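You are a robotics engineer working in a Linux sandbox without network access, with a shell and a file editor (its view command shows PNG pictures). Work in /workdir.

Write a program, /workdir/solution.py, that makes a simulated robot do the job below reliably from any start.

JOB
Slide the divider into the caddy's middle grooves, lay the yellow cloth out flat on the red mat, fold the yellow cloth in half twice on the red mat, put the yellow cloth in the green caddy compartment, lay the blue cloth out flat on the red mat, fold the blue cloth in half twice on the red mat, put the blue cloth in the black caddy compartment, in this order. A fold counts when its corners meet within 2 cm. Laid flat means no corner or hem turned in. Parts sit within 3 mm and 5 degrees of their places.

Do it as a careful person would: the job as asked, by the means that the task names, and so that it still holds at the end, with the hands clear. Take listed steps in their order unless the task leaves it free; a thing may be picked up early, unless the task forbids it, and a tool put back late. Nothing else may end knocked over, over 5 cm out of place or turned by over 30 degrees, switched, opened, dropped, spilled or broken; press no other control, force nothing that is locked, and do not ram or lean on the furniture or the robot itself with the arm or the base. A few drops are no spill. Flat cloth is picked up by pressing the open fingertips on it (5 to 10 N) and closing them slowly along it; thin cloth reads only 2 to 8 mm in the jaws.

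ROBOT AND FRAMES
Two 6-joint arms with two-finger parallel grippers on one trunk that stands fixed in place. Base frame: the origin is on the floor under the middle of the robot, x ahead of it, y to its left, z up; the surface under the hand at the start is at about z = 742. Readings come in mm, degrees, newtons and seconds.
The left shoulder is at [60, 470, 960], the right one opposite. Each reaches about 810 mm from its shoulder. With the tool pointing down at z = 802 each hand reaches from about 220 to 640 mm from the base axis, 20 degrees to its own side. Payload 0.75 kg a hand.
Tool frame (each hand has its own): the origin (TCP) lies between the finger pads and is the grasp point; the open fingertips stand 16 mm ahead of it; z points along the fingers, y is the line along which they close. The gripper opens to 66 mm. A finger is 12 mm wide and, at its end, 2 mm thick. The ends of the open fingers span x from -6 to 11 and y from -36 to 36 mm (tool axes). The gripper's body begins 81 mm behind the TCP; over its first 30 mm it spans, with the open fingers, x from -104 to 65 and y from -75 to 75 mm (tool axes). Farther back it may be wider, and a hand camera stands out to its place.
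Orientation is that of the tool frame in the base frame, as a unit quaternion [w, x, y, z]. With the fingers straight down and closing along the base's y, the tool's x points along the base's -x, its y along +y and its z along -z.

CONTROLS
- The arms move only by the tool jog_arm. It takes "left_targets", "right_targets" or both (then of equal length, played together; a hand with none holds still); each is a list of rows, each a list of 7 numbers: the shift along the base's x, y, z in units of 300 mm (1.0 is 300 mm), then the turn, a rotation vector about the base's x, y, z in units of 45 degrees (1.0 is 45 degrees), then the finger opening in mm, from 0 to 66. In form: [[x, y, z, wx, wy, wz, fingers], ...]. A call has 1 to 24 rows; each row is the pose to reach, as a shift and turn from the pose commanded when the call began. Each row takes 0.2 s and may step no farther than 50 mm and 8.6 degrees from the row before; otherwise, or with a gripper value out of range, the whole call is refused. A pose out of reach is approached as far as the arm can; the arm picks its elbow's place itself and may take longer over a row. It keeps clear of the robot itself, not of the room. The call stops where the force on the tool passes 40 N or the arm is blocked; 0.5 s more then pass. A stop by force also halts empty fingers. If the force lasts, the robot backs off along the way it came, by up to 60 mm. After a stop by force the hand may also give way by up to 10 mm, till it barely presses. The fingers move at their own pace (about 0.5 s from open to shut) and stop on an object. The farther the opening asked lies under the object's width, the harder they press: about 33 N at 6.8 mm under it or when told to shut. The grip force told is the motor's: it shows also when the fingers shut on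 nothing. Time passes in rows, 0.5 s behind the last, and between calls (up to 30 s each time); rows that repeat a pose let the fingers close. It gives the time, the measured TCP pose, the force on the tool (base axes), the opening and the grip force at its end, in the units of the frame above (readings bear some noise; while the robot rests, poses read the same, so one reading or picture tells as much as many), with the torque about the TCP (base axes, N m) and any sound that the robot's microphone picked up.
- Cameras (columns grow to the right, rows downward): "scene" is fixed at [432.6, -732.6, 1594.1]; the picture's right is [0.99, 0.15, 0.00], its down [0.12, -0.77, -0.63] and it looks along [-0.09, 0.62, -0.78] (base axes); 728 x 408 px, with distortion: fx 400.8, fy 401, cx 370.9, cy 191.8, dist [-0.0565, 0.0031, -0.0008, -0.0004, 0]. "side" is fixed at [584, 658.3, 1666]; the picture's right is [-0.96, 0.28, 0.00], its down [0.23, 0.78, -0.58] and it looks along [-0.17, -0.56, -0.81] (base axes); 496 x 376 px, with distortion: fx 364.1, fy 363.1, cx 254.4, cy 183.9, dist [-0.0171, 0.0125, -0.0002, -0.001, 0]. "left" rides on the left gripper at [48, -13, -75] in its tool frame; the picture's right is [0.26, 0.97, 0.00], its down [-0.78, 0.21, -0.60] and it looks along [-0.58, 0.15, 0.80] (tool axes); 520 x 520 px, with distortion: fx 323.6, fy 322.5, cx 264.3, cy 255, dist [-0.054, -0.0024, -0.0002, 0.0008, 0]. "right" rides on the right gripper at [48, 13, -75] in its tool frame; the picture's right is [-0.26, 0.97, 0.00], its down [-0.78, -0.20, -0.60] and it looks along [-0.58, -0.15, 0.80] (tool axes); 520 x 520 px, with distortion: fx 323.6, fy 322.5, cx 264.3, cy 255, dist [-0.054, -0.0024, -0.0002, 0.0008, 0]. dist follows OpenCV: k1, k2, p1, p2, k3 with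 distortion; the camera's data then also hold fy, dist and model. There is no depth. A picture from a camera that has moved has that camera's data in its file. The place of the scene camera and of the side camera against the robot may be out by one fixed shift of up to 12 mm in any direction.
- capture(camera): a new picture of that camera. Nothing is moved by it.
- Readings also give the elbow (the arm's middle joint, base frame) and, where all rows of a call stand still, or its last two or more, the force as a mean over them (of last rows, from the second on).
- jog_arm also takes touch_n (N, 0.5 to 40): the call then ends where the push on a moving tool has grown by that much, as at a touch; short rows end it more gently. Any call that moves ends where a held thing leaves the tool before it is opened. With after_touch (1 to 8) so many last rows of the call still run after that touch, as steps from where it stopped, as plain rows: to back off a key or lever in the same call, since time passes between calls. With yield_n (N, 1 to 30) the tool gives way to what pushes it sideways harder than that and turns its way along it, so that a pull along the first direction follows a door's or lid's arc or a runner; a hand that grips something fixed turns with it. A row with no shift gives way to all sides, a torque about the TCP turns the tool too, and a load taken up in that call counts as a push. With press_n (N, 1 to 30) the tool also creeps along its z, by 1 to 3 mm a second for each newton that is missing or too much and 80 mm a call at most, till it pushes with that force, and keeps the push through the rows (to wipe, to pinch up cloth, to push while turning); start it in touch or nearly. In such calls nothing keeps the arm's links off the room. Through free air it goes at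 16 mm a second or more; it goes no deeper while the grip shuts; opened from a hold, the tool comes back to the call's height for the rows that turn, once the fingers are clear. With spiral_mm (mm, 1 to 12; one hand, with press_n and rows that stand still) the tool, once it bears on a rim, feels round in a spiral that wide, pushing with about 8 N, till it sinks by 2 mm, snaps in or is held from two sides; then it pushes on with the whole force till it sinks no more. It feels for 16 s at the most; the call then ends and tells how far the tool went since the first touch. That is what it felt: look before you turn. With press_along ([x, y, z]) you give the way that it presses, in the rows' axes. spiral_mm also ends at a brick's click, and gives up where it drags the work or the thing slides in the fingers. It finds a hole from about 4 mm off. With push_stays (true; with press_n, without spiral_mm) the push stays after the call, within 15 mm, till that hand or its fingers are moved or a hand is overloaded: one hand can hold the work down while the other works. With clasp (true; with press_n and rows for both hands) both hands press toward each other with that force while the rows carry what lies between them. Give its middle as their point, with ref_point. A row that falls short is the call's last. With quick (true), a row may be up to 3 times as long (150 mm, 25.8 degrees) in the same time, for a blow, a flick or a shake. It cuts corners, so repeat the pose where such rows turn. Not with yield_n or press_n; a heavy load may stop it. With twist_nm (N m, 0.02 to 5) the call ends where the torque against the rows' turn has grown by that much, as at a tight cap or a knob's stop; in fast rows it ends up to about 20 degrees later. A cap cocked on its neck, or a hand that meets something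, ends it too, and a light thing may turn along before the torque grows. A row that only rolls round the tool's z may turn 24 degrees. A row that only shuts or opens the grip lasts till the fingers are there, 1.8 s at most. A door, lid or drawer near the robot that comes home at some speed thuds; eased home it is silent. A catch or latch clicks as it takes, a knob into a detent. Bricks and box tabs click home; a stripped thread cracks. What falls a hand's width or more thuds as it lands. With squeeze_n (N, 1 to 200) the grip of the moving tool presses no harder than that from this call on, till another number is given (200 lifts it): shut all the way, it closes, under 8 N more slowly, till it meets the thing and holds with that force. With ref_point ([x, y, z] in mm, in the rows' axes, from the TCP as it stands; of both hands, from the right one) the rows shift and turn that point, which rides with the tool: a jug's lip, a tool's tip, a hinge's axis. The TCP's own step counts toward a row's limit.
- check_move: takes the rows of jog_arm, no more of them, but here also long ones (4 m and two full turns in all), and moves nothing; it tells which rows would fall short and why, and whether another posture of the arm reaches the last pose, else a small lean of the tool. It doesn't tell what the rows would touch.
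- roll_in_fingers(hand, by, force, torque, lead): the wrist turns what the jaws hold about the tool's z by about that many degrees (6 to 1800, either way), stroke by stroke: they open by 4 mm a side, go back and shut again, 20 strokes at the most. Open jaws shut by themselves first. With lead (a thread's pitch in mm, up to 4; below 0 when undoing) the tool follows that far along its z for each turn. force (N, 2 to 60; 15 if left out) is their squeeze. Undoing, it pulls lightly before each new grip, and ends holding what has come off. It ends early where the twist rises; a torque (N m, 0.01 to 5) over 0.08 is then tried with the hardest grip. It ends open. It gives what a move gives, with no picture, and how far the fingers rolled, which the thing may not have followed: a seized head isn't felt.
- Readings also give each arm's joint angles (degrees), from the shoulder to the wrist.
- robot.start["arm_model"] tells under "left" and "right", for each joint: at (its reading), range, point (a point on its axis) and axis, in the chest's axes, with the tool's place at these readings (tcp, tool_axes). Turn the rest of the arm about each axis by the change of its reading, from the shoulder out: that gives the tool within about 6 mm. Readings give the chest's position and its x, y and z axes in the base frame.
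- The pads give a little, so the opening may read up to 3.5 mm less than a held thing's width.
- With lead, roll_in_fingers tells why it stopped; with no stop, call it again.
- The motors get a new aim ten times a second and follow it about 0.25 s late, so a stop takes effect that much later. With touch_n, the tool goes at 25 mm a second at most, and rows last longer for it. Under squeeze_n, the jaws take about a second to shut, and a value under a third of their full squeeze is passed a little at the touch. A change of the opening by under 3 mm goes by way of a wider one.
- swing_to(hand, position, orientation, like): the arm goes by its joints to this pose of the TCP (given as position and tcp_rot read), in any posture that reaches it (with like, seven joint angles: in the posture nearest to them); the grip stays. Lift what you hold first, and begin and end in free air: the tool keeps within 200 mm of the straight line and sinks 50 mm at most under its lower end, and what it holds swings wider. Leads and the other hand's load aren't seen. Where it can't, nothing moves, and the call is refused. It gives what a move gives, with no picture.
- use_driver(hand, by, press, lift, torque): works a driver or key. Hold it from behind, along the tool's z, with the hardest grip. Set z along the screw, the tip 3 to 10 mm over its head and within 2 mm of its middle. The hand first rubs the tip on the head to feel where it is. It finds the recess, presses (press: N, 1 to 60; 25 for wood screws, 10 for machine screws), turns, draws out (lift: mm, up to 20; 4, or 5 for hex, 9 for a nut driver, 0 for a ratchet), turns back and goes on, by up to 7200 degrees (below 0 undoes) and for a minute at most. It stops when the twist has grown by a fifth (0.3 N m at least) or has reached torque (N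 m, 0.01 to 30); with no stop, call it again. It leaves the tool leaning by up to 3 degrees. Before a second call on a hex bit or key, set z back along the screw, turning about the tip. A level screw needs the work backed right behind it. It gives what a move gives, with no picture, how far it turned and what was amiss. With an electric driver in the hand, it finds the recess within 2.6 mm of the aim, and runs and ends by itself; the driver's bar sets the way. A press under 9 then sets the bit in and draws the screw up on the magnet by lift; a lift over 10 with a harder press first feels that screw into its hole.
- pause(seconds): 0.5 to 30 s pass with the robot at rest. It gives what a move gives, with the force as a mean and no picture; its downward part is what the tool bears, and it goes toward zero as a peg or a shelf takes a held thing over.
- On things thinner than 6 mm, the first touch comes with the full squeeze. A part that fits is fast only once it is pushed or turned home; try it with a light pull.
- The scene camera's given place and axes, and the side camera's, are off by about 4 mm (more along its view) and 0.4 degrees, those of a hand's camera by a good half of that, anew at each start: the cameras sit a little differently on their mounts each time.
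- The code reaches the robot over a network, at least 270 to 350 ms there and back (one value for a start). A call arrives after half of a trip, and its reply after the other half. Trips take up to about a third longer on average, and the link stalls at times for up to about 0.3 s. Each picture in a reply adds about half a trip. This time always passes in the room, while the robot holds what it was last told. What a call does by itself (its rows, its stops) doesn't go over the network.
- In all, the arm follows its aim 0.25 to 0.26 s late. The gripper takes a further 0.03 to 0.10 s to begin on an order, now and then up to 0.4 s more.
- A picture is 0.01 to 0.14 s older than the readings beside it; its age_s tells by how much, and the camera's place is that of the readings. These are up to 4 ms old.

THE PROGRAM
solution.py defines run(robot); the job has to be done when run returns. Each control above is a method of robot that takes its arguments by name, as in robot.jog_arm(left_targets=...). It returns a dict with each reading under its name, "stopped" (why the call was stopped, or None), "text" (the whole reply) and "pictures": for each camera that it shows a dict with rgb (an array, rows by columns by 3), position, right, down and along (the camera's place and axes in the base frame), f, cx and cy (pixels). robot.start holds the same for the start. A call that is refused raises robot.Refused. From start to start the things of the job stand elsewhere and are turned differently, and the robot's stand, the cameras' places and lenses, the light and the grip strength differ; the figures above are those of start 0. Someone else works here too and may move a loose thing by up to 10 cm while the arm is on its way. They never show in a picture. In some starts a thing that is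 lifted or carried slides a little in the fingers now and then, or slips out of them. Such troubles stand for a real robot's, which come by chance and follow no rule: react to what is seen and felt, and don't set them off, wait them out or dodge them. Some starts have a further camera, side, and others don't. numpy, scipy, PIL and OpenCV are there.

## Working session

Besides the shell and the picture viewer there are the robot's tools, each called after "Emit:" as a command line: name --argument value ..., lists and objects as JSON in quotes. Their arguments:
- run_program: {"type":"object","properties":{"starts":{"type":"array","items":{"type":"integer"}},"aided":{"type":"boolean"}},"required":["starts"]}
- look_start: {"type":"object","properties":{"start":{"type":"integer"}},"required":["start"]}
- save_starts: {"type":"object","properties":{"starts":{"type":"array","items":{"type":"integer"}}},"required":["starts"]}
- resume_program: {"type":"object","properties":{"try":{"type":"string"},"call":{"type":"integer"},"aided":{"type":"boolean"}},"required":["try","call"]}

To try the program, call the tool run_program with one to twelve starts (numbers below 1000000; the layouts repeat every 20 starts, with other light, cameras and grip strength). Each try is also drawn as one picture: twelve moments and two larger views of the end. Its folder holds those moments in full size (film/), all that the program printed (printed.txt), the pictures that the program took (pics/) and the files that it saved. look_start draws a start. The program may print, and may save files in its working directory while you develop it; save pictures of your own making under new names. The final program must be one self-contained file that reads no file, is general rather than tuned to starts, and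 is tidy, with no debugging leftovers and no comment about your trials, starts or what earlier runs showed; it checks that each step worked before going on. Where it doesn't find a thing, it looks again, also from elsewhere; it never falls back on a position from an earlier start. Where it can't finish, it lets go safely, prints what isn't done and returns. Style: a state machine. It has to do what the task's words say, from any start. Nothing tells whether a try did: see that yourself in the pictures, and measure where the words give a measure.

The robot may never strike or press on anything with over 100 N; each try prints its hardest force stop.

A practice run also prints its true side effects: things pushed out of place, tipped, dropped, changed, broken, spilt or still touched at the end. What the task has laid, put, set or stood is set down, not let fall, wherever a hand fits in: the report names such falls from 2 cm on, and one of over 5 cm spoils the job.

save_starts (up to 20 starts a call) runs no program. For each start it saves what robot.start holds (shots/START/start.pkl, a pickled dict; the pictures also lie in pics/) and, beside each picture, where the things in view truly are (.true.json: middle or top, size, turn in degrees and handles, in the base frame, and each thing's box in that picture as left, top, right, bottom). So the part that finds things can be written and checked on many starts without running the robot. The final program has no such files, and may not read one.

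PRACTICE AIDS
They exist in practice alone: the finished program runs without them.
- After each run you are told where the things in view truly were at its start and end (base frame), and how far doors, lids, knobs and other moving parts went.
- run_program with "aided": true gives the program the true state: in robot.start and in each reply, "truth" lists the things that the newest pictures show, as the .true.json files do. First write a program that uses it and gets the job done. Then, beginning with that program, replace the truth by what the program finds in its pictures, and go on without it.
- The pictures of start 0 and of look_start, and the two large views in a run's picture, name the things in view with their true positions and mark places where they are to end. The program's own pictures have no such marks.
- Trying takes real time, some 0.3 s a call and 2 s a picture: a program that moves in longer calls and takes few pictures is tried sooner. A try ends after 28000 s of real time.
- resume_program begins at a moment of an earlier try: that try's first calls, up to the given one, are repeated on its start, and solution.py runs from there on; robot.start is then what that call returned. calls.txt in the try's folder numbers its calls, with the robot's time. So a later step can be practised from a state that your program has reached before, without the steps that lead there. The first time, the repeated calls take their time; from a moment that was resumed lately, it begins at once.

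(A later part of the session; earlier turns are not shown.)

```bash
cd /workdir && cat src/e1_handling.py src/e2_machine.py src/g_job.py
```

```text
# ---------------------------------------------------------------- pinching and laying cloth

CLOTH = 296.0
PINCH = 48.0


def pinch_at(rig, hand, xy, closing, opening, turn_by=0.0, z=MAT_Z):
    """The pose for a pinch there that leaves the wrist room to turn by so much, or None."""
    arm = rig.arms[hand]
    liked = arm.radial(xy) - np.clip(turn_by / 2, -70, 70)
    off = wrap(heading(closing) + 90 - liked, 180)
    for yaw in (liked + off, liked + off - math.copysign(180, off)):
        pose = arm.leaning(at(xy, z + 1), yaw, level=True, grip=opening)
        if pose and arm.within_turn(xy, yaw) == yaw and (
                not rig.holds(OTHER[hand]) or rig.clearance({hand: pose}) > 5):
            return pose
    return None


def tilted(pose, way, degrees):
    """The pose with the fingertip on that side lower than the other."""
    closing = unit(pose.matrix[:2, 1])
    return pose.but(lean=pose.lean - degrees * closing * np.sign(closing @ way)).with_tip_at(pose.tip)


def edge_pinch(rig, hand, edge, inward, bite, tilt, turn_by=0.0):
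    """A pinch with one fingertip on the mat, which takes all the layers at an edge, or None."""
    opening = bite + 13
    pose = pinch_at(rig, hand, edge + inward * (bite - opening / 2), inward, opening, turn_by)
    return pose and tilted(pose, -inward, tilt)


def corner_pinch(rig, hand, corner, closing, opening, turn_by, depth=12.0):
    """A pinch so deep inside a corner, along a hem or the diagonal, as near to a direction as the arm can do it."""
    angle = math.radians(np.clip(corner.angle, 20, 170))
    choices = [(corner.tip + corner.inward * depth * min(1 / math.sin(angle / 2), 2.0), corner.inward)]
    for k, hem in enumerate(corner.edges):
        inside = left_of(hem) * (1 - 2 * k)
        choices.append((corner.tip + depth * inside + hem * (depth + np.clip(depth / math.tan(angle), 0, 18)), hem))
    poses = (pinch_at(rig, hand, outer + way * opening / 2, way, opening, turn_by)
             for outer, way in sorted(choices, key=lambda choice: -abs(choice[1] @ closing)))
    return next((pose for pose in poses if pose is not None), None)


def viewing(pose):
    """The pose drawn back so that its camera sees the place of the pinch."""
    return pose.but(by=pose.matrix @ [25, 0, -115])


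def apart(rig, poses, free=HANDS):
    """Two hands' poses, the free ones leaning about their level fingertips until the grippers are clear of each other."""
    for lean in range(0, 32, 2):
        leaning = dict(poses)
        for hand in free:
            pose, way = poses[hand], toward(poses[hand].yaw)
            way = way * np.sign(way @ (poses[OTHER[hand]].tip - pose.tip)[:2])
            leaning[hand] = pose.but(lean=pose.lean + lean * way).with_tip_at(pose.tip)
        if rig.clearance(leaning) > 18:
            break
    return leaning


def line_pinch(rig, hand, spot, inward, camera_inside=False):
    """A pinch across a line at one of its ends, or None."""
    arm, tip = rig.arms[hand], at(spot, MAT_Z + 1)
    pose = Pose(tip, heading(inward) + 180 * camera_inside, grip=PINCH).with_tip_at(tip)
    lean = arm.least_lean(arm.read_of(pose), inward, 38)
    if lean is None:
        return None
    return pose.but(lean=(lean + min(lean, 2)) * inward).with_tip_at(tip + at(inward, 0.3) * min(lean, 5))


def touch_down(rig, poses):
    """Set the fingertips on the cloth, making up for the arm's lag on the last stretch."""
    if rig.move({hand: pose.but(by=22 * UP) for hand, pose in poses.items()}, step=36):
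        return False
    misses = {hand: (pose.tip - rig.pose(hand).tip) * [1, 1, 0] for hand, pose in poses.items()}
    if max(map(length, misses.values())) > 16:
        return False
    for share in (0.7, 0.3, 0):
        if rig.move({hand: pose.but(by=UP + share * misses[hand]) for hand, pose in poses.items()}, step=12):
            return False
        poses = {hand: pose for hand, pose in poses.items() if rig.pose(hand).tip[2] > pose.tip[2] + 7}
        if not poses:
            break
    return True


def pressed_lag(rig, hand, shift):
    """By how much pressing fingertips stay behind in a shift: only the turn of the whole arm lags."""
    sideways = toward(rig.arms[hand].radial(rig.pose(hand).position) + 90)
    return 14 * sideways * np.clip(sideways @ shift / 6, -1, 1)


def sweep(rig, spots, shifts):
    """Press the shut fingertips on the cloth and slide them, which takes its top layer along."""
    poses = {}
    for hand, spot in spots.items():
        outermost = max(spot, spot + shifts[hand], key=lambda xy: length(xy - rig.arms[hand].shoulder[:2]))
        pose = rig.arms[hand].leaning(at(outermost, MAT_Z + 1), -SIDE[hand] * 60, grip=3.0)
        if pose is None:
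            return
        poses[hand] = pose.with_tip_at(at(spot, MAT_Z + 1))
    if rig.move({hand: pose.but(by=70 * UP) for hand, pose in poses.items()}) or not touch_down(rig, poses):
        return
    count = max(math.ceil(max(map(length, shifts.values())) / 9), 4)
    steps = [(0, 0)] * 3 + [(k / count, min(k / 2, 1)) for k in range(1, count + 1)] + [(1, 1), (1, 0.3)]
    rig.jog({hand: [rig.read(hand).but(by=at(share * shift + lead * pressed_lag(rig, hand, shift), 0)) for share, lead in steps]
             for hand, shift in shifts.items()}, press_n=4, press_along=[0, 0, -1])
    rig.move({hand: rig.pose(hand).but(by=70 * UP) for hand in poses})


V = dict(bare=16, inset=3, crease=3, span=8, across=True, push=5)


def pinch(rig, poses, shifts=None, press=7):
    """Press the open fingertips on the cloth and close them, shifting meanwhile. Gives whether all hold it."""
    if not touch_down(rig, poses):
        return False
    rows = {}
    for hand, pose in poses.items():
        shift = (shifts or {}).get(hand, np.zeros(2))
        lag = pressed_lag(rig, hand, shift)
        rows[hand] = [rig.read(hand).but(grip=pose.grip * (1 - share), by=at(share * shift + min(3 * share, 1) * lag, 0))
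                      for share in np.r_[np.zeros(6), np.arange(1, 7) / 6, 1, 1]]
    rig.jog(rows, press_n=press, press_along=[0, 0, -1], squeeze_n=40)
    for _ in range(2):
        if any(rig.opening(hand) > 7 for hand in poses):
            rig.jog({hand: [rig.read(hand)] * 2 for hand in poses}, press_n=7, press_along=[0, 0, -1])
    slack = [hand for hand in poses if rig.squeeze(hand) < 15 and rig.opening(hand) > 0.6]
    if slack:
        rig.jog({hand: [rig.read(hand).but(grip=grip) for grip in (rig.opening(hand) + 1.5, 0, 0)] for hand in slack})
    return all(map(rig.holds, poses))


def unpinch(rig, shifts, opening):
    """Open the fingers while they press and slide, which draws the pinched ridge flat, and lift them."""
    shares = (0, 0, 0.2, 0.4, 0.6, 0.8, 1, 1)
    rig.jog({hand: [rig.read(hand).but(grip=opening * share, by=at(shift * share, 0)) for share in shares]
             for hand, shift in shifts.items()}, press_n=6, press_along=[0, 0, -1])
    rig.move({hand: rig.pose(hand).but(by=50 * UP) for hand in shifts})


def lay(rig, end, chord, span, hang, travel, tilt=0.0, tilt_out=0.0):
    """Let the cloth hang between both hands, and lay it down by drawing it along to an end.

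    The line from the right hand to the left turns to the heading chord. A travel above zero goes
    to the left of that line. The hem lands on a gentle slope, so that it trails. Gives whether
    both hands still hold.
    """
    now = {hand: rig.pose(hand) for hand in HANDS}
    line = (now["left"].tip - now["right"].tip)[:2]
    middle = now["right"].tip[:2] + line / 2
    turn_by = wrap(chord - heading(line))
    path = travel * toward(chord + 90)
    start = end - path

    def poses(spot, height, turned, gap, tilted):
        pair = {}
        for hand, arm in rig.arms.items():
            tip = at(spot + SIDE[hand] * toward(heading(line) + turned * turn_by) * gap / 2, MAT_Z + height)
            back = tilted * tilt * unit(path) * (1 if path @ toward(arm.radial(tip)) < 0 else tilt_out)
            pair[hand] = Pose(tip, arm.within_turn(tip, now[hand].yaw + turned * turn_by), -back, 0).with_tip_at(tip)
        return apart(rig, pair)

    rise = [(middle, 100, 0.1, min(length(line), span) - 6, 0), ((middle + start) / 2, hang + 60, 0.7, span - 8, 0),
            (start, hang + 35, 1, span - 6, 0)]
    landed = 1 - (hang - 50) / abs(travel)
    fall = [(start + share * path, height, 1, span - 4, share) for share, height in ((landed, hang - 40), (1, 11))]
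    for stations, step, rest in ((rise, 40, 2), (fall, 20 + hang / 18, 0)):
        pairs = [poses(*station) for station in stations]
        stopped = rig.move({hand: [pair[hand] for pair in pairs] for hand in HANDS}, step, rest)
        if stopped or not all(map(rig.holds, HANDS)):
            return False
    return True


def let_go(rig, hands, opening, z=MAT_Z + 4, away=(0.0, 0.0)):
    """Bring the fingertips down to a height, open them, and draw them out of the cloth."""
    ways = {}
    for hand in hands:
        now = rig.pose(hand)
        upright = now.but(lean=(0, 0)) if now.tip[2] > z + 60 and rig.clearance({}) > 90 else now
        down = upright.with_tip_at(at(now.tip, min(z, now.tip[2])))
        opened = down.but(grip=opening)
        ways[hand] = [down, opened, opened, opened.but(by=at(away, 0) - 20 * down.matrix[:, 2]),
                      opened.but(by=at(away, 30) - 45 * down.matrix[:, 2])]
    if ways and rig.move(ways, step=36):
        rig.jog({hand: [rig.read(hand).but(grip=opening, by=height * UP) for height in (0, 0, 0, 25, 50)] for hand in hands})


# ---------------------------------------------------------------- state machines

class Machine:
    """States are methods that give the name of the next state; each may be entered only so often."""

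    FIRST = None
    LIMITS = {}

    def work(self):
        """Gives whether the machine came to its goal."""
        self.visits = dict.fromkeys(self.LIMITS, 0)
        state = self.FIRST
        while state != "done":
            self.visits[state] += 1
            if self.visits[state] > self.LIMITS[state]:
                return False
            state = getattr(self, state)()
        return True


# ---------------------------------------------------------------- the whole job

class Job(Machine):
    FIRST = "find_mat"
    LIMITS = dict(find_mat=5, set_divider=1, stow_yellow=1, stow_blue=1, give_up=0)
    STEPS = dict(set_divider="sliding the divider into the caddy's middle grooves",
                 stow_yellow="laying out, folding and stowing the yellow cloth",
                 stow_blue="laying out, folding and stowing the blue cloth")

    def __init__(self, rig):
        self.rig = rig
        self.mat = self.caddy = self.green_side = None
        self.to_do = dict(self.STEPS)

    def after(self, state, worked):
        if not worked:
            return "give_up"
        del self.to_do[state]
        return next(iter(self.to_do), "done")

    def find_mat(self):
        rig, attempt = self.rig, self.visits["find_mat"] - 1
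        if attempt:
            rig.move({hand: Pose([380, side * (640 - 120 * attempt), 1060], -side * (45 + 15 * attempt))
                      for hand, side in SIDE.items()})
        mats = [find_mat(rig.picture(camera)) for camera in (HANDS if attempt > 1 else rig.fixed)]
        mats = [mat for mat in mats if mat]
        if not mats:
            return "find_mat"
        self.mat = Frame(np.mean([mat.origin for mat in mats], axis=0), np.mean([mat.yaw for mat in mats]))
        rig.calibrate(self.mat)
        return "set_divider"

    def set_divider(self):
        job = DividerJob(self.rig, self.mat)
        worked = job.work()
        self.caddy, self.green_side = job.caddy, job.green_side
        return self.after("set_divider", worked)

    def stow_yellow(self):
        return self.after("stow_yellow", ClothJob(self.rig, self.mat, self.caddy, "yellow", self.green_side).work())

    def stow_blue(self):
        return self.after("stow_blue", ClothJob(self.rig, self.mat, self.caddy, "blue", -self.green_side).work())


def run(robot):
    rig = Rig(robot)
    job = Job(rig)
    try:
        job.work()
    except robot.Refused as refusal:
        print("A move was refused:", refusal)
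    let_go(rig, [hand for hand in HANDS if rig.arms[hand].grip == 0], OPEN)
    for hand in HANDS:
        rig.park(hand)
    print("Not done: " + "; ".join(job.to_do.values()) if job.to_do else "The job is done.")
```

```bash
cd /workdir && cat src/c_arm.py src/d1_cloth_sight.py
```

```text
# ---------------------------------------------------------------- arms

FINGER_PARTS = np.array([[(x, y, z) for z, xs, ys in part for x in xs for y in ys] for part in (
    ((17, (-8, 9), (-1.5, 4)), (-50, (-18, 24), (-1, 30))), ((-32, (-15, 21), (8, 60)), (-62, (-20, 26), (0, 60))))])


class Pose:
    """A hand's place, its heading about the vertical, the lean of its fingers and their opening."""

    def __init__(self, position, yaw, lean=(0.0, 0.0), grip=None):
        self.position = np.array(position, float)
        self.yaw = float(yaw)
        self.lean = np.array(lean, float)
        self.grip = grip

    @classmethod
    def of(cls, position, matrix, near_yaw):
        fingers = matrix[:, 2]
        lean = unit(fingers[:2]) * math.degrees(math.acos(np.clip(-fingers[2], -1, 1)))
        upright = turn([-lean[1], lean[0], 0]) @ matrix
        return cls(position, near_yaw + wrap(heading(-upright[:2, 0]) - near_yaw), lean)

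    @property
    def matrix(self):
        return tool(self.yaw, length(self.lean), heading(self.lean))

    @property
    def tip(self):
        return self.position + self.matrix @ FINGERTIP

    def but(self, position=None, yaw=None, lean=None, grip=None, by=(0, 0, 0)):
        return Pose((self.position if position is None else position) + np.asarray(by, float),
                    self.yaw if yaw is None else yaw, self.lean if lean is None else lean,
                    self.grip if grip is None else grip)

    def with_tip_at(self, tip):
        return self.but(by=np.asarray(tip, float) - self.tip)

    def blend(self, other, share):
        return Pose(self.position + share * (other.position - self.position),
                    self.yaw + share * (other.yaw - self.yaw), self.lean + share * (other.lean - self.lean),
                    self.grip + share * (other.grip - self.grip))


class Arm:
    """One arm's geometry, and a model of how far its readings lie from the truth.

    The model holds six joint offsets, a shift of the base and the hand camera's seat. It is learnt
    from the edges of the mat in the hand camera's pictures.
    """

    SPAN = 588.0
    PRIOR = np.r_[1.0, 0.5, 0.6, 2.5, 1.6, 2.2, 10.0, 10.0, 2.0, 2.6, 1.5, 2.6, 0.2, 0.2, 0.1]
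    BALLS = np.array([[0, 50, -98, 33], [0, -50, -98, 33], [-80, 0, -85, 33], [-40, 0, -110, 25], [45, 0, -88, 27],
                      [0, 0, -105, 40], [0, 0, -150, 42], [0, 25, -50, 25], [0, -25, -50, 25], [0, 0, -5, 30]])
    SLACK = np.diag([0.4, 0.4, 0.4, 0.05, 0.05, 0.05]) ** 2

    def __init__(self, hand, start):
        model = start["arm_model"][hand]
        points = np.array(model["point"], float)
        self.hand = hand
        self.shoulder = points[1] + start["chest position"]
        self.upper = length(points[3] - points[1])
        self.fore = length(points[5] - points[3])
        self.wrist_to_tcp = length(np.array(model["tcp"]) - points[5])
        self.grip = OPEN
        self.information = np.diag(self.PRIOR ** -2.0)
        self.evidence = np.zeros(len(self.PRIOR))
        self.errors = np.zeros(len(self.PRIOR))

    def radial(self, position):
        return heading(np.asarray(position)[:2] - self.shoulder[:2])

    def within_turn(self, position, yaw):
        """The heading nearest to this one that the wrist reaches there without going round."""
        radial = self.radial(position)
        return float(np.clip(yaw, radial - 165, radial + 165))

    def elbow_for(self, wrists):
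        """Where the elbow stands, upward, for wrists at these places."""
        way = wrists - self.shoulder
        flat = np.linalg.norm(way[..., :2], axis=-1, keepdims=True)
        span = np.clip(np.linalg.norm(way, axis=-1, keepdims=True), 50, self.upper + self.fore - 1)
        rise = (np.arctan2(way[..., 2:], flat)
                + np.arccos((self.upper ** 2 + span ** 2 - self.fore ** 2) / (2 * self.upper * span)))
        return self.shoulder + self.upper * (np.cos(rise) * way * [1, 1, 0] / flat + np.sin(rise) * UP)

    def bulk(self, pose):
        """Middles and radii of balls that fill the gripper and the forearm."""
        matrix = pose.matrix
        wrist = pose.position - self.wrist_to_tcp * matrix[:, 2]
        forearm = np.linspace(wrist, self.elbow_for(wrist), 7)
        return np.vstack([pose.position + self.BALLS[:, :3] @ matrix.T, forearm]), np.r_[self.BALLS[:, 3], [48] * 7]

    def joint_axes(self, pose):
        fingers = pose.matrix[:, 2]
        wrist = pose.position - self.wrist_to_tcp * fingers
        elbow = self.elbow_for(wrist)
        across = unit(np.cross(UP, wrist - self.shoulder))
        forearm = unit(wrist - elbow)
        return [(UP, self.shoulder), (across, self.shoulder), (across, elbow),
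                (forearm, wrist), (unit(np.cross(forearm, fingers)), wrist), (fingers, wrist)]

    def least_lean(self, read, way, most):
        """How much farther a pose has to lean that way for the arm to reach it, or None."""
        extra = np.arange(0, most, 1.0)
        leans = np.radians(read.lean + extra[:, None] * way)
        sizes = np.linalg.norm(leans, axis=1, keepdims=True) + 1e-9
        fingers = np.c_[leans / sizes * np.sin(sizes), -np.cos(sizes)]
        wrists = read.tip - (self.wrist_to_tcp + FINGERTIP[2]) * fingers
        elbows = self.elbow_for(wrists)
        forearms = (wrists - elbows) / self.fore
        across = np.cross(UP, unit(read.tip - self.shoulder))
        fits = ((np.linalg.norm(wrists - self.shoulder, axis=1) < self.SPAN)
                & (elbows[:, 2] > self.shoulder[2] + 0.22 * self.upper)
                & (np.cross(forearms, fingers) @ across > 0.17) & ((forearms * fingers).sum(axis=1) > -0.5))
        return float(extra[fits.argmax()]) if fits.any() else None

    def within_reach(self, read):
        out = toward(self.radial(read.tip))
        extra = self.least_lean(read, out, 95)
        return read.but(lean=read.lean + extra * out).with_tip_at(read.tip) if extra else read

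    def leaning(self, tip, yaw, level=False, least=0.0, grip=None):
        """The most upright pose with the fingertips there, or None; if level, both are at one height."""
        out = toward(self.radial(tip))
        way = toward(yaw) * np.sign(toward(yaw) @ out + 1e-9) if level else out
        pose = Pose(tip, yaw, least * way, grip).with_tip_at(tip)
        extra = self.least_lean(self.read_of(pose), way, 38 - least if level else 95)
        return None if extra is None else pose.but(lean=(least + extra + min(extra, 2)) * way).with_tip_at(tip)

    def aiming(self, target, yaw, tilt, distance):
        """A pose whose camera has a point clear of the fingers, on a line of sight so far off the vertical."""
        pose = Pose(target, yaw, (tilt - 13) * toward(yaw), OPEN)
        sight = at(math.sin(math.radians(tilt)) * toward(yaw), -math.cos(math.radians(tilt)))
        return pose.but(by=-distance * sight - pose.matrix @ [48, 0, -75])

    def error_terms(self, pose, camera=None):
        """How each of the model's numbers shifts and turns the tool, or else its camera, about the TCP."""
        terms = np.zeros((6, len(self.PRIOR)))
        for k, (axis, point) in enumerate(self.joint_axes(pose)):
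            terms[:, k] = np.r_[np.radians(np.cross(axis, pose.position - point)), axis]
        terms[:3, 6:9] = np.eye(3)
        if camera is not None:
            terms[:3, 9:12] = pose.matrix
            for k, axis in enumerate(pose.matrix.T):
                terms[:, 12 + k] = np.r_[np.radians(np.cross(axis, pose.position - camera)), axis]
        return terms

    def _moved(self, pose, sign):
        error = sign * self.error_terms(pose) @ self.errors
        return Pose.of(pose.position + error[:3], turn(error[3:]) @ pose.matrix, pose.yaw).but(grip=pose.grip)

    def true_of(self, read):
        return self._moved(read, 1)

    def read_of(self, true):
        return self._moved(true, -1)

    def learn(self, view, read, mat):
        fit = fit_to_mat(view, mat, read.position, 20.0, 6.0)
        if fit is None:
            return False
        terms = self.error_terms(read, view.position)
        noise = 0.2 * fit[1] + self.SLACK
        surprise = fit[0] - terms @ self.errors
        spread = noise + terms @ np.linalg.solve(self.information, terms.T)
        if surprise @ np.linalg.solve(spread, surprise) > 60:
            return False
        self.information += terms.T @ np.linalg.solve(noise, terms)
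        self.evidence += terms.T @ np.linalg.solve(noise, fit[0])
        self.errors = np.linalg.solve(self.information, self.evidence)
        return True

    def place_camera(self, view, read):
        error = self.error_terms(read, view.position) @ self.errors
        view.correct(error[:3], turn(error[3:]), read.position)


class Rig:
    """The robot: moves given as true poses, and pictures with true camera poses."""

    def __init__(self, robot):
        self.robot = robot
        self.reading = robot.start
        self.arms = {hand: Arm(hand, robot.start) for hand in HANDS}
        self.fixed = {name: None for name in ("scene", "side") if name in robot.start["pictures"]}
        self.casts = {}

    def read(self, hand):
        w, x, y, z = self.reading[hand + "_tcp_rot"]
        position = np.array(self.reading[hand + "_position"], float)
        pose = Pose.of(position, Rotation.from_quat([x, y, z, w]).as_matrix(), self.arms[hand].radial(position))
        return pose.but(grip=self.arms[hand].grip)

    def pose(self, hand):
        return self.arms[hand].true_of(self.read(hand))

    def opening(self, hand):
        return float(self.reading[hand + "_opening"])

    def clearance(self, poses):
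        """The gap between the two grippers and forearms; a hand with no pose given stays as it is."""
        (left, left_radii), (right, right_radii) = (self.arms[hand].bulk(poses.get(hand) or self.pose(hand))
                                                    for hand in HANDS)
        return float((np.linalg.norm(left[:, None] - right, axis=2) - left_radii[:, None] - right_radii).min())

    def way_aside(self, hand):
        """The way that takes a hand up and out to its own side."""
        now = self.pose(hand)
        return [now.but(by=UP * max(0, 900 - now.position[2])), Pose([350, SIDE[hand] * 400, 1050], -SIDE[hand] * 45)]

    def park(self, hand):
        return self.move({hand: self.way_aside(hand)})

    def untangle(self, hand):
        """Swing an arm whose wrist has flipped over back to its usual posture."""
        joints = self.reading[hand + "_joint angles"]
        if abs(joints[4]) < 100 and joints[5] > -5:
            return
        self.move({hand: self.pose(hand).but(by=80 * UP)})
        x, y, z, w = Rotation.from_matrix(tool(-SIDE[hand] * 45)).as_quat()
        self.reading = self.robot.swing_to(hand=hand, position=[380.0, SIDE[hand] * 300, 1020.0],
                                           orientation=[w, x, y, z], like=[28, 0, 0, 100, 0, 80, -17])

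    def picture(self, camera):
        view = View(self.robot.capture(camera=camera)["pictures"][camera], self.casts.get(camera))
        self.casts[camera] = view.cast
        return view

    def look(self, camera, learn_from=None):
        view = self.picture(camera)
        if camera in HANDS:
            if learn_from is not None:
                self.arms[camera].learn(view, self.read(camera), learn_from)
            self.arms[camera].place_camera(view, self.read(camera))
            pose = self.pose(camera)
            for part in FINGER_PARTS + [0, self.opening(camera) / 2, 0]:
                for side in (1, -1):
                    view.blank_out(pose.position + part * [1, side, 1] @ pose.matrix.T)
        elif self.fixed[camera] is not None:
            view.correct(self.fixed[camera][:3], turn(self.fixed[camera][3:]), view.position)
        return view

    def calibrate(self, mat):
        """Learn from the mat's edges where the hands and all the cameras truly are."""
        for x, y, z, yaw, lean in ((-150, 170, 900, -35, 0), (-40, 200, 880, -70, 24), (170, 210, 900, -135, 0),
                                   (50, 220, 960, -105, 0), (-110, 200, 1064, -62, 0)):
            self.move({hand: self.arms[hand].leaning(at(mat.world([x, y * side]), z), yaw * side, least=lean, grip=OPEN)
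                       for hand, side in SIDE.items()})
            for hand in HANDS:
                self.look(hand, mat)
        for camera in self.fixed:
            view = self.picture(camera)
            fit = fit_to_mat(view, mat, view.position, 12.0, 0.5)
            self.fixed[camera] = fit and fit[0]

    def jog(self, rows, **options):
        """Play rows of poses as they are to be read, as shifts from the present readings."""
        targets = {}
        for hand, poses in rows.items():
            now = self.read(hand)
            targets[hand + "_targets"] = [
                [*map(float, (pose.position - now.position) / 300),
                 *map(float, turn_vector(pose.matrix @ now.matrix.T) / 45), float(np.clip(pose.grip, 0, OPEN))]
                for pose in poses]
        try:
            self.reading = self.robot.jog_arm(**targets, **options)
        except self.robot.Refused as refusal:
            return str(refusal)
        for hand, poses in rows.items():
            self.arms[hand].grip = poses[-1].grip
        return self.reading["stopped"]

    def rows_along(self, ways, step):
        """Rows that take the hands together through their true poses, leaning where the reach asks for it."""
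        rows = [{hand: self.read(hand) for hand in ways}]
        for k in range(max(map(len, ways.values()))):
            goals = {}
            for hand, way in ways.items():
                goal = self.arms[hand].read_of(way[min(k, len(way) - 1)])
                radial = self.arms[hand].radial(goal.position)
                goals[hand] = goal.but(yaw=radial + wrap(goal.yaw - radial),
                                       grip=rows[-1][hand].grip if goal.grip is None else goal.grip)
            for row in steps_between(rows[-1], goals, step, 7.0):
                row = {hand: self.arms[hand].within_reach(pose) for hand, pose in row.items()}
                rows += steps_between(rows[-1], row, 48.0, 8.0)
        return rows[1:]

    def move(self, ways, step=44.0, rest=0, **options):
        """Take the hands through their true poses. Gives why they stopped short, or None."""
        rows = self.rows_along({hand: way if isinstance(way, list) else [way] for hand, way in ways.items()}, step)
        gap = min(self.clearance({hand: self.arms[hand].true_of(pose) for hand, pose in row.items()}) for row in rows)
        idle = [hand for hand in HANDS if hand not in ways and self.arms[hand].grip > 0]
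        if idle and gap < min(40, self.clearance({}) - 3):
            self.park(idle[0])
        elif gap < min(-12, self.clearance({}) - 3):
            return "the other arm is in the way"
        rows += rows[-1:] * rest
        for _ in range(len(rows) // 20 + 4):
            now = {hand: self.read(hand) for hand in ways}
            now = {hand: pose.but(yaw=rows[0][hand].yaw + wrap(pose.yaw - rows[0][hand].yaw))
                   for hand, pose in now.items()}
            rows = steps_between(now, rows[0], 49.0, 8.2) + rows[1:]
            stopped = self.jog({hand: [row[hand] for row in rows[:24]] for hand in ways}, **options)
            cut = re.search(r"in row (\d+).*left the tool|out of reach.*?row (\d+)", self.reading["text"])
            if stopped and "left the tool" not in stopped:
                return stopped
            if cut and stopped and any(rows[0][hand].grip == rows[-1][hand].grip == 0 and not self.holds(hand)
                                       for hand in ways):
                return stopped
            rows = rows[int(cut.group(1) or cut.group(2)) if cut else 24:]
            if not rows:
                return None
        return "out of reach"

    def holds(self, hand):
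        return self.arms[hand].grip == 0 and self.opening(hand) > 0.6 and self.squeeze(hand) > 1.0

    def squeeze(self, hand):
        return float(self.reading[hand + "_gripper_force"])


def steps_between(starts, goals, step, twist):
    """Even steps of the hands from one set of poses to another."""
    count = 1
    for hand, start in starts.items():
        goal = goals[hand]
        turned = math.hypot(goal.yaw - start.yaw, length(goal.lean - start.lean))
        turned *= 1 + max(length(start.lean), length(goal.lean)) / 300
        count = max(count, math.ceil(length(goal.position - start.position) / step), math.ceil(turned / twist))
    return [{hand: start.blend(goals[hand], k / count) for hand, start in starts.items()} for k in range(1, count + 1)]


# ---------------------------------------------------------------- the cloth as seen from above

class Chart:
    """Where a cloth lies, from several views, on a grid of millimetres in the mat's frame."""

    LOW = np.array([-270, -222])
    HIGH = np.array([330, 520])

    def __init__(self, mat, colour, views, z=MAT_Z + 1.5):
        self.mat = mat
        local = np.stack(np.meshgrid(*map(np.arange, self.LOW, self.HIGH), indexing="ij"), axis=-1)
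        points = np.concatenate([mat.world(local), np.full((*local.shape[:2], 1), z)], axis=-1)
        on_mat = (np.abs(local) < MAT_HALF - 2).all(axis=-1)
        cloth_votes, bare_votes = np.zeros((2, *on_mat.shape))
        for view in views:
            seen = view.colours_at(points)
            cloth = self.cloth_in(seen, colour)
            other = seen.is_blue() if colour == "yellow" else seen.is_yellow()
            bare = ~cloth & (seen.is_mat() | other | (seen.is_table() & ~on_mat))
            weight = view.sharpness_at(points)
            cloth_votes += weight * cloth
            bare_votes += weight * bare
        self.bare = bare_votes * 1.5 > cloth_votes
        self.mask = ndimage.binary_fill_holes(largest_part(morph(cloth_votes > bare_votes * 1.5, cv2.MORPH_OPEN, 2)))
        self.area = int(self.mask.sum())
        self.middle = mat.world(np.argwhere(self.mask).mean(axis=0) + self.LOW) if self.area else None

    @staticmethod
    def cloth_in(seen, colour):
        if colour == "yellow":
            core = morph(seen.is_yellow(), cv2.MORPH_OPEN, 2)
            return morph(core, cv2.MORPH_DILATE, 4) & (seen.blue < -0.55) & (seen.bright > 25)
        core = morph(morph(seen.is_blue(), cv2.MORPH_OPEN, 2), cv2.MORPH_CLOSE, 11) & ~seen.is_mat()
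        rim = morph(core, cv2.MORPH_DILATE, 4) & morph(seen.is_mat(), cv2.MORPH_DILATE, 6)
        return core | (rim & (seen.red < 0.28) & (seen.bright > 50))

    def cells(self, xy):
        return np.moveaxis(self.mat.local(xy) - self.LOW, -1, 0)

    def covers(self, xy):
        return ndimage.map_coordinates(self.mask, self.cells(np.atleast_2d(xy)), order=0)

    def is_bare(self, xy):
        return ndimage.map_coordinates(self.bare, self.cells(np.atleast_2d(xy)), order=0)

    def has_left(self, earlier):
        """Whether the cloth has gone from where an earlier chart showed it."""
        return (morph(earlier.mask, cv2.MORPH_ERODE, 15) & self.bare).sum() > 1200

    def outline(self):
        """Points a millimetre apart, anticlockwise, and whether bare ground is seen next to each."""
        contour = max(cv2.findContours(self.mask.astype(np.uint8), cv2.RETR_EXTERNAL, cv2.CHAIN_APPROX_NONE)[0], key=len)
        points = self.mat.world(contour[:, 0, ::-1] + self.LOW)
        if cv2.contourArea(points.astype(np.float32), oriented=True) < 0:
            points = points[::-1]
        points = ndimage.gaussian_filter1d(points, 1.5, axis=0, mode="wrap")
        points = np.vstack([points, points[:1]])
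        run = np.r_[0, np.cumsum(np.linalg.norm(np.diff(points, axis=0), axis=1))]
        points = np.column_stack([np.interp(np.arange(run[-1]), run, points[:, k]) for k in (0, 1)])
        along = np.roll(points, -3, axis=0) - np.roll(points, 3, axis=0)
        outward = along[:, ::-1] * [1, -1] / np.linalg.norm(along, axis=1, keepdims=True)
        return points + 0.5 * outward, self.is_bare(points + 6 * outward)

    def corners(self, reach=38):
        """The outline's corners, judged by so many millimetres of it on either side."""
        points, free = self.outline()
        arm = round(0.57 * reach)
        ahead, behind = np.roll(points, -arm, axis=0) - points, points - np.roll(points, arm, axis=0)
        bend = wrap(np.degrees(np.arctan2(ahead[:, 1], ahead[:, 0]) - np.arctan2(behind[:, 1], behind[:, 0])))
        peaks = np.nonzero((bend > 35) & (bend == ndimage.maximum_filter1d(bend, 2 * arm + 1, mode="wrap")))[0]
        return [Corner(np.roll(points, -k, axis=0), np.roll(free, -k), reach) for k in peaks]


def fit_line(points):
    middle = points.mean(axis=0)
    way = np.linalg.svd(points - middle, full_matrices=False)[2][0]
    way = way * np.sign(way @ (points[-1] - points[0]))
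    return middle, way, float(np.std((points - middle) @ left_of(way)))


def meeting(point, way, other_point, other_way):
    return point + way * ((other_point - point) @ left_of(other_way)) / (way @ left_of(other_way) + 1e-9)


class Corner:
    """A point of the outline with the two edges that leave it; the cloth lies to the left of the first."""

    def __init__(self, points, free, reach):
        self.reach = reach
        sides = points, np.roll(points[::-1], 1, axis=0)
        lines = [fit_line(side[3 + reach // 16:reach]) for side in sides]
        self.edges = [line[1] for line in lines]
        self.angle = (heading(self.edges[1]) - heading(self.edges[0])) % 360
        crossing = meeting(*lines[0][:2], *lines[1][:2])
        self.bluntness = length(crossing - points[0]) + lines[0][2] + lines[1][2]
        self.tip = crossing if length(crossing - points[0]) < 7 else points[0]
        self.inward = toward(heading(self.edges[0]) + self.angle / 2)
        self.free = float(np.r_[free[:reach], free[-reach:]].mean())
        self.runs = [self.straight_run(side) for side in sides]

    @staticmethod
    def straight_run(side):
        """The farthest point to which the outline keeps near a straight line."""
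        end = 30
        for k in range(35, min(len(side) // 2, 420), 5):
            if np.abs((side[:k] - side[0]) @ left_of(unit(side[k] - side[0]))).max() > 4 + 0.025 * k:
                break
            end = k
        return side[end]

    @property
    def doubt(self):
        """Near zero for a true corner of the cloth that lies flat."""
        return abs(self.angle - 90) / 20 + self.bluntness / 4 + 4 * (1 - self.free)


class Quad:
    """The four-sided figure nearest to a cloth's outline; side k runs anticlockwise from corner k."""

    def __init__(self, chart):
        points, free = chart.outline()
        box = cv2.boxPoints(cv2.minAreaRect(points.astype(np.float32))).astype(float)
        if cv2.contourArea(box.astype(np.float32), oriented=True) < 0:
            box = box[::-1]
        lines = [self.side_near(points, start, end) for start, end in zip(box, np.roll(box, -1, axis=0))]
        corners = np.array([meeting(*lines[k - 1], *lines[k]) for k in range(4)])
        self.corners = np.roll(corners, -int(np.argmin(corners[:, 0] + np.roll(corners[:, 0], -1))), axis=0)
        self.edges = np.roll(self.corners, -1, axis=0) - self.corners
        self.sides = np.linalg.norm(self.edges, axis=1)
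        self.middles = self.corners + self.edges / 2
        self.missing = np.linalg.norm(points - self.corners[:, None], axis=2).min(axis=1)
        depths = [(points - corner) @ left_of(unit(edge)) for corner, edge in zip(self.corners, self.edges)]
        self.ragged = float(np.abs(np.min(depths, axis=0)).max())
        between = np.linalg.norm(points - self.corners[:, None], axis=2).min(axis=0) > 35
        self.wavy = float(np.abs(np.min(depths, axis=0))[between].max(initial=0))
        self.free = float(free.mean())
        steps = np.stack(np.meshgrid(*[np.arange(2, 30)] * 2), axis=-1).reshape(-1, 2)
        self.lacks = np.array([(~chart.covers(corner + steps @ [unit(self.edges[k]), -unit(self.edges[k - 1])])).sum()
                               for k, corner in enumerate(self.corners)])

    @staticmethod
    def side_near(points, start, end):
        way = unit(end - start)
        share, depth = (points - start) @ way / length(end - start), (points - start) @ left_of(way)
        near = (np.abs(share - 0.5) < 0.42) & (depth < min(0.4 * depth.max(), 0.4 * length(end - start)))
        return fit_line(points[near])[:2] if near.sum() > 10 else (start, way)


class Folded:
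    """A folded cloth's four tips, numbered like a Quad's corners, and the middles of its edges."""

    def __init__(self, chart):
        points, free = chart.outline()
        (x, y), self.size, angle = cv2.minAreaRect(points.astype(np.float32))
        ways = [toward(wrap(angle, 90) + 135 + 90 * k) for k in range(4)]
        places = [int(np.argmax(points @ way)) for way in ways]
        self.tips = points[places]
        self.sides = np.linalg.norm(np.roll(self.tips, -1, axis=0) - self.tips, axis=1)
        self.middles, self.inwards, self.bulges = [], [], []
        for start, end in zip(places, np.roll(places, -1)):
            edge = np.roll(points, -start, axis=0)[:(end - start) % len(points) + 1]
            along = unit(edge[-1] - edge[0])
            self.middles.append(edge[np.argmin(np.abs((edge - (edge[0] + edge[-1]) / 2) @ along))])
            self.inwards.append(left_of(along))
            self.bulges.append(float(np.abs((edge - edge[0]) @ left_of(along)).max()))
        self.free = float(free.mean())
```

```bash
cd /workdir && cat dev/fake_states.py && cat dev/fake.py && cat dev/flow.py dev/show.py dev/flat.py
```

```text
import sys; sys.path.insert(0,'/workdir/dev')
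import fake, os
for i in map(int, sys.argv[1:]):
    d='/tmp/fake_start%d'%i; os.makedirs(d,exist_ok=True); os.chdir(d)
    if os.path.exists('trace.txt'): os.remove('trace.txt')
    g={'__name__':'solution'}; exec(compile(open('/workdir/solution.py').read(),'/workdir/solution.py','exec'),g)
    np=g['np']; cv2=g['cv2']
    R=lambda x0,x1,y0,y1:[(x0,y0),(x1,y0),(x1,y1),(x0,y1)]
    once=R(-130,166,-40,108) if i%3 else R(-110,38,-148,148)
    once=R(-122,174,-58,96)
    shapes={'inspect1':R(-150,-20,250,380),'take_any1':R(-150,-20,250,380),'take_tail1':[(220,130),(-60,0),(-80,-80),(-70,-105),(10,-130)],'take_tail2':[(220,130),(-40,0),(-50,-100),(50,-110)],'take_tail3':[(220,-130),(-60,0),(-90,100),(10,130)][::-1],'take_neighbour1':[(-120,-160),(90,40),(-120,240)],
      'inspect2':R(-70,200,-145,145),'smooth1':R(-70,200,-145,145),'inspect3':R(-124,140,-148,148),'inspect4':R(-100,176,-148,148),'inspect5':[(-124,-148),(172,-148),(172,123),(147,148),(-124,148)],'inspect6':R(-124,172,-148,148),'fold_once1':R(-124,172,-148,148),'check_once1':once,'fold_twice1':once,'check_twice1':R(-84,68,-75,78),'stow1':R(-84,68,-75,78),'check_stowed1':R(-190,-10,-495,-305),'fetch1':R(-190,-10,-495,-305)}
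    def init(c, mat, colour, views, z=0):
        c.mat = mat; m = np.zeros(c.HIGH - c.LOW, np.uint8); p=np.array(shapes.get(g['STATE'][0][2:],R(0,10,0,10)))+[400,0]-mat.origin-c.LOW
        cv2.fillPoly(m,[p[:,::-1].round().astype(np.int32)],1); c.mask=m>0; c.bare = ~c.mask; c.area = c.mask.sum(); c.middle=mat.world(np.argwhere(c.mask).mean(axis=0) + c.LOW)
    g['Chart'].__init__=init
    def work(j): j.caddy=g['Caddy']([*j.mat.world([5,-405]),0,0,0]); j.green_side=-1; return True
    g['DividerJob'].work=work; g['ClothJob'].LIMITS['search']=1
    g['run'](fake.Fake(i)); print(); os.system('cut -c1-250 trace.txt | grep -E "%s"' % os.environ.get('G','==|Error'))
"""A kinematic stand-in that only checks the calls' form."""
import pickle, sys, os, numpy as np
from scipy.spatial.transform import Rotation as Rt
class Refused(Exception): pass
class Fake:
    Refused = Refused
    def __init__(s, i):
        import json, glob
        s.start = pickle.load(open(f'/workdir/shots/{i}/start.pkl', 'rb'))
        s.start['truth'] = json.load(open(f'/workdir/shots/{i}/pics/000_scene.true.json'))['things']
        s.r = {k: v for k, v in s.start.items() if k not in ('pictures', 'arm_model')}
    def capture(s, camera): return dict(pictures={camera: dict(s.start['pictures'][camera])}, stopped=None)
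    def jog_arm(s, **kw):
        r = dict(s.r); ns = set()
        for h in ('left', 'right'):
            if h + '_targets' not in kw: continue
            T = np.array(kw[h + '_targets']); ns.add(len(T)); assert 1 <= len(T) <= 24
            P = np.vstack([np.zeros(3), T[:, :3] * 300]); R = Rt.from_rotvec(np.vstack([np.zeros(3), T[:, 3:6] * 45]), degrees=True)
            assert np.linalg.norm(np.diff(P, axis=0), axis=1).max() <= 50, 'step'
            assert np.degrees((R[1:] * R[:-1].inv()).magnitude()).max() <= 8.6, np.degrees((R[1:] * R[:-1].inv()).magnitude())
            r[h + '_position'] = list(np.array(r[h + '_position']) + P[-1]); w, x, y, z = r[h + '_tcp_rot']
            x, y, z, w = (R[-1] * Rt.from_quat([x, y, z, w])).as_quat(); r[h + '_tcp_rot'] = [w, x, y, z]; r[h + '_opening'] = max(T[-1, 6], 1.3)
        assert len(ns) == 1
        r['clock'] += 0.85 + 0.2 * ns.pop(); s.r = r; r['text'] = ''
        for h in ('left', 'right'): r[h + '_gripper_force'] = 30
        return r
if __name__ == '__main__':
    for i in map(int, sys.argv[1:]):
        d = f'/tmp/fake_start{i}'; os.makedirs(d, exist_ok=True); os.chdir(d)
        if os.path.exists('trace.txt'): os.remove('trace.txt')
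        g = {'__name__': 'solution'}; exec(compile(open('/workdir/solution.py').read(), '/workdir/solution.py', 'exec'), g)
        if os.environ.get('SQUARE'):
            def init(c, mat, colour, views, z=0):
                c.mat = mat; c.mask = np.zeros(c.HIGH - c.LOW, bool); x0, x1, y0, y1 = eval(os.environ['SQUARE']); c.mask[x0 - c.LOW[0]:x1 - c.LOW[0], y0 - c.LOW[1]:y1 - c.LOW[1]] = 1; c.bare = ~c.mask; c.area = c.mask.sum()
            g['Chart'].__init__ = init
        g['run'](Fake(i))
        print(i, open('trace.txt').read().splitlines()[-1][:150])
import sys,re,glob
run=sys.argv[1]
ks=eval(sys.argv[2]) if len(sys.argv)>2 else sorted(int(d.split('start')[-1]) for d in glob.glob('/workdir/runs/%s_start*'%run))
for k in ks:
    out=[];last=None
    for l in open('/workdir/runs/%s_start%d/trace.txt'%(run,k)):
        if l.startswith('=='):
            m=re.match(r'== (\w):(\S+) -> (\S+) t=(\d+) real=(\d+) ?(.*)',l)
            if not m: out.append(l[3:].strip()); continue
            name=m.group(2).replace('take_','').replace('inspect','I').replace('draw_out','draw').replace('neighbour','nb').replace('smooth','sm')
            out.append((m.group(1).upper()+': ' if m.group(1)!=last else '')+name+('('+m.group(6).strip()+')' if m.group(6).strip() else '')); last=m.group(1); t=m.group(4),m.group(5)
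        elif 'Error' in l: out.append(l.strip())
    print(k,' '.join(out),'t=%s real=%s'%t)
import sys; sys.path.insert(0,'/workdir/dev')
from lib import *
def pics(run, pats, cams=None, half=330, centre=(450,20,880)):
    out=[]
    for k,p,r in caps(run):
        if any(re.search(t, r['tag']) for t in pats) and (cams is None or k in cams):
            im=p['rgb'][:,:,::-1].copy()
            if k in('scene','side'):
                u,v=proj(p,[centre])[0]; h=int(half*p['f']/np.linalg.norm(np.array(centre)-p['position']))
                im=cv2.getRectSubPix(im,(2*h,2*h),(float(u),float(v))); im=cv2.resize(im,(520,520),interpolation=cv2.INTER_CUBIC)
            cv2.putText(im,'%s %s %s'%(run.split('start')[-1],k[:2],r['tag']),(5,28),0,0.95,(0,255,0),2)
            out.append(im)
    return out
import re
if __name__=='__main__':
    ims=[]
    for k in eval(sys.argv[2]):
        ims+=pics('/workdir/runs/%s_start%d'%(sys.argv[1],k),sys.argv[3].split(','),sys.argv[6].split(',') if len(sys.argv)>6 else None)
    grid(ims,int(sys.argv[4]),'/workdir/pics/o.png',int(sys.argv[5]))
import sys; sys.path.insert(0,'/workdir/dev')
from charts import *
# flat.py RUN "[starts]" stateRegex ncols halfx halfy mmPerPx [cam]: rectified view of one camera
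ims=[]; hx,hy,res=map(float,sys.argv[5:8]); cams=sys.argv[8].split(',') if len(sys.argv)>8 else HANDS
for k in eval(sys.argv[2]):
    run='/workdir/runs/%s_start%d'%(sys.argv[1],k); C=caps(run)
    for st in states(run):
        if not re.search(sys.argv[3],st): continue
        ps=[(c,p,r) for c,p,r in C if r['tag'].startswith(st+' ') and 'closeup' not in r['tag'] and c in HANDS]
        if not ps: continue
        z=751 if 'stow' in st else 744; mat=mat_of(run)
        ch=Chart(Frame(mat.world([0,-405]),0) if 'stow' in st else mat,'yellow' if st[0]=='y' else 'blue',[any_view(*x) for x in ps[:2]],z)
        if ch.area<3000: continue
        g=np.stack(np.meshgrid(np.arange(hx,-hx,-res),np.arange(hy,-hy,-res),indexing='ij'),-1)+ch.middle
        pts=np.concatenate([g,np.full((*g.shape[:2],1),z)],-1)
        for c,p,r in ps[:2]:
            if c not in cams: continue
            v=view_of(p); px=v.project(pts.reshape(-1,3)).astype(np.float32).reshape(*pts.shape[:2],2)
            im=np.clip(cv2.remap(v.rgb,px,None,cv2.INTER_CUBIC)[...,::-1]*1.15,0,255).astype(np.uint8).copy()
            cv2.line(im,(8,im.shape[0]-8),(8+int(20/res),im.shape[0]-8),(255,255,255),2)
            cv2.putText(im,'%d %s%s %s'%(k,st[0],st[-1],c[0]),(5,18),0,0.6,(0,255,0),2); ims.append(im)
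grid(ims,int(sys.argv[4]),'/workdir/pics/o.png')
```

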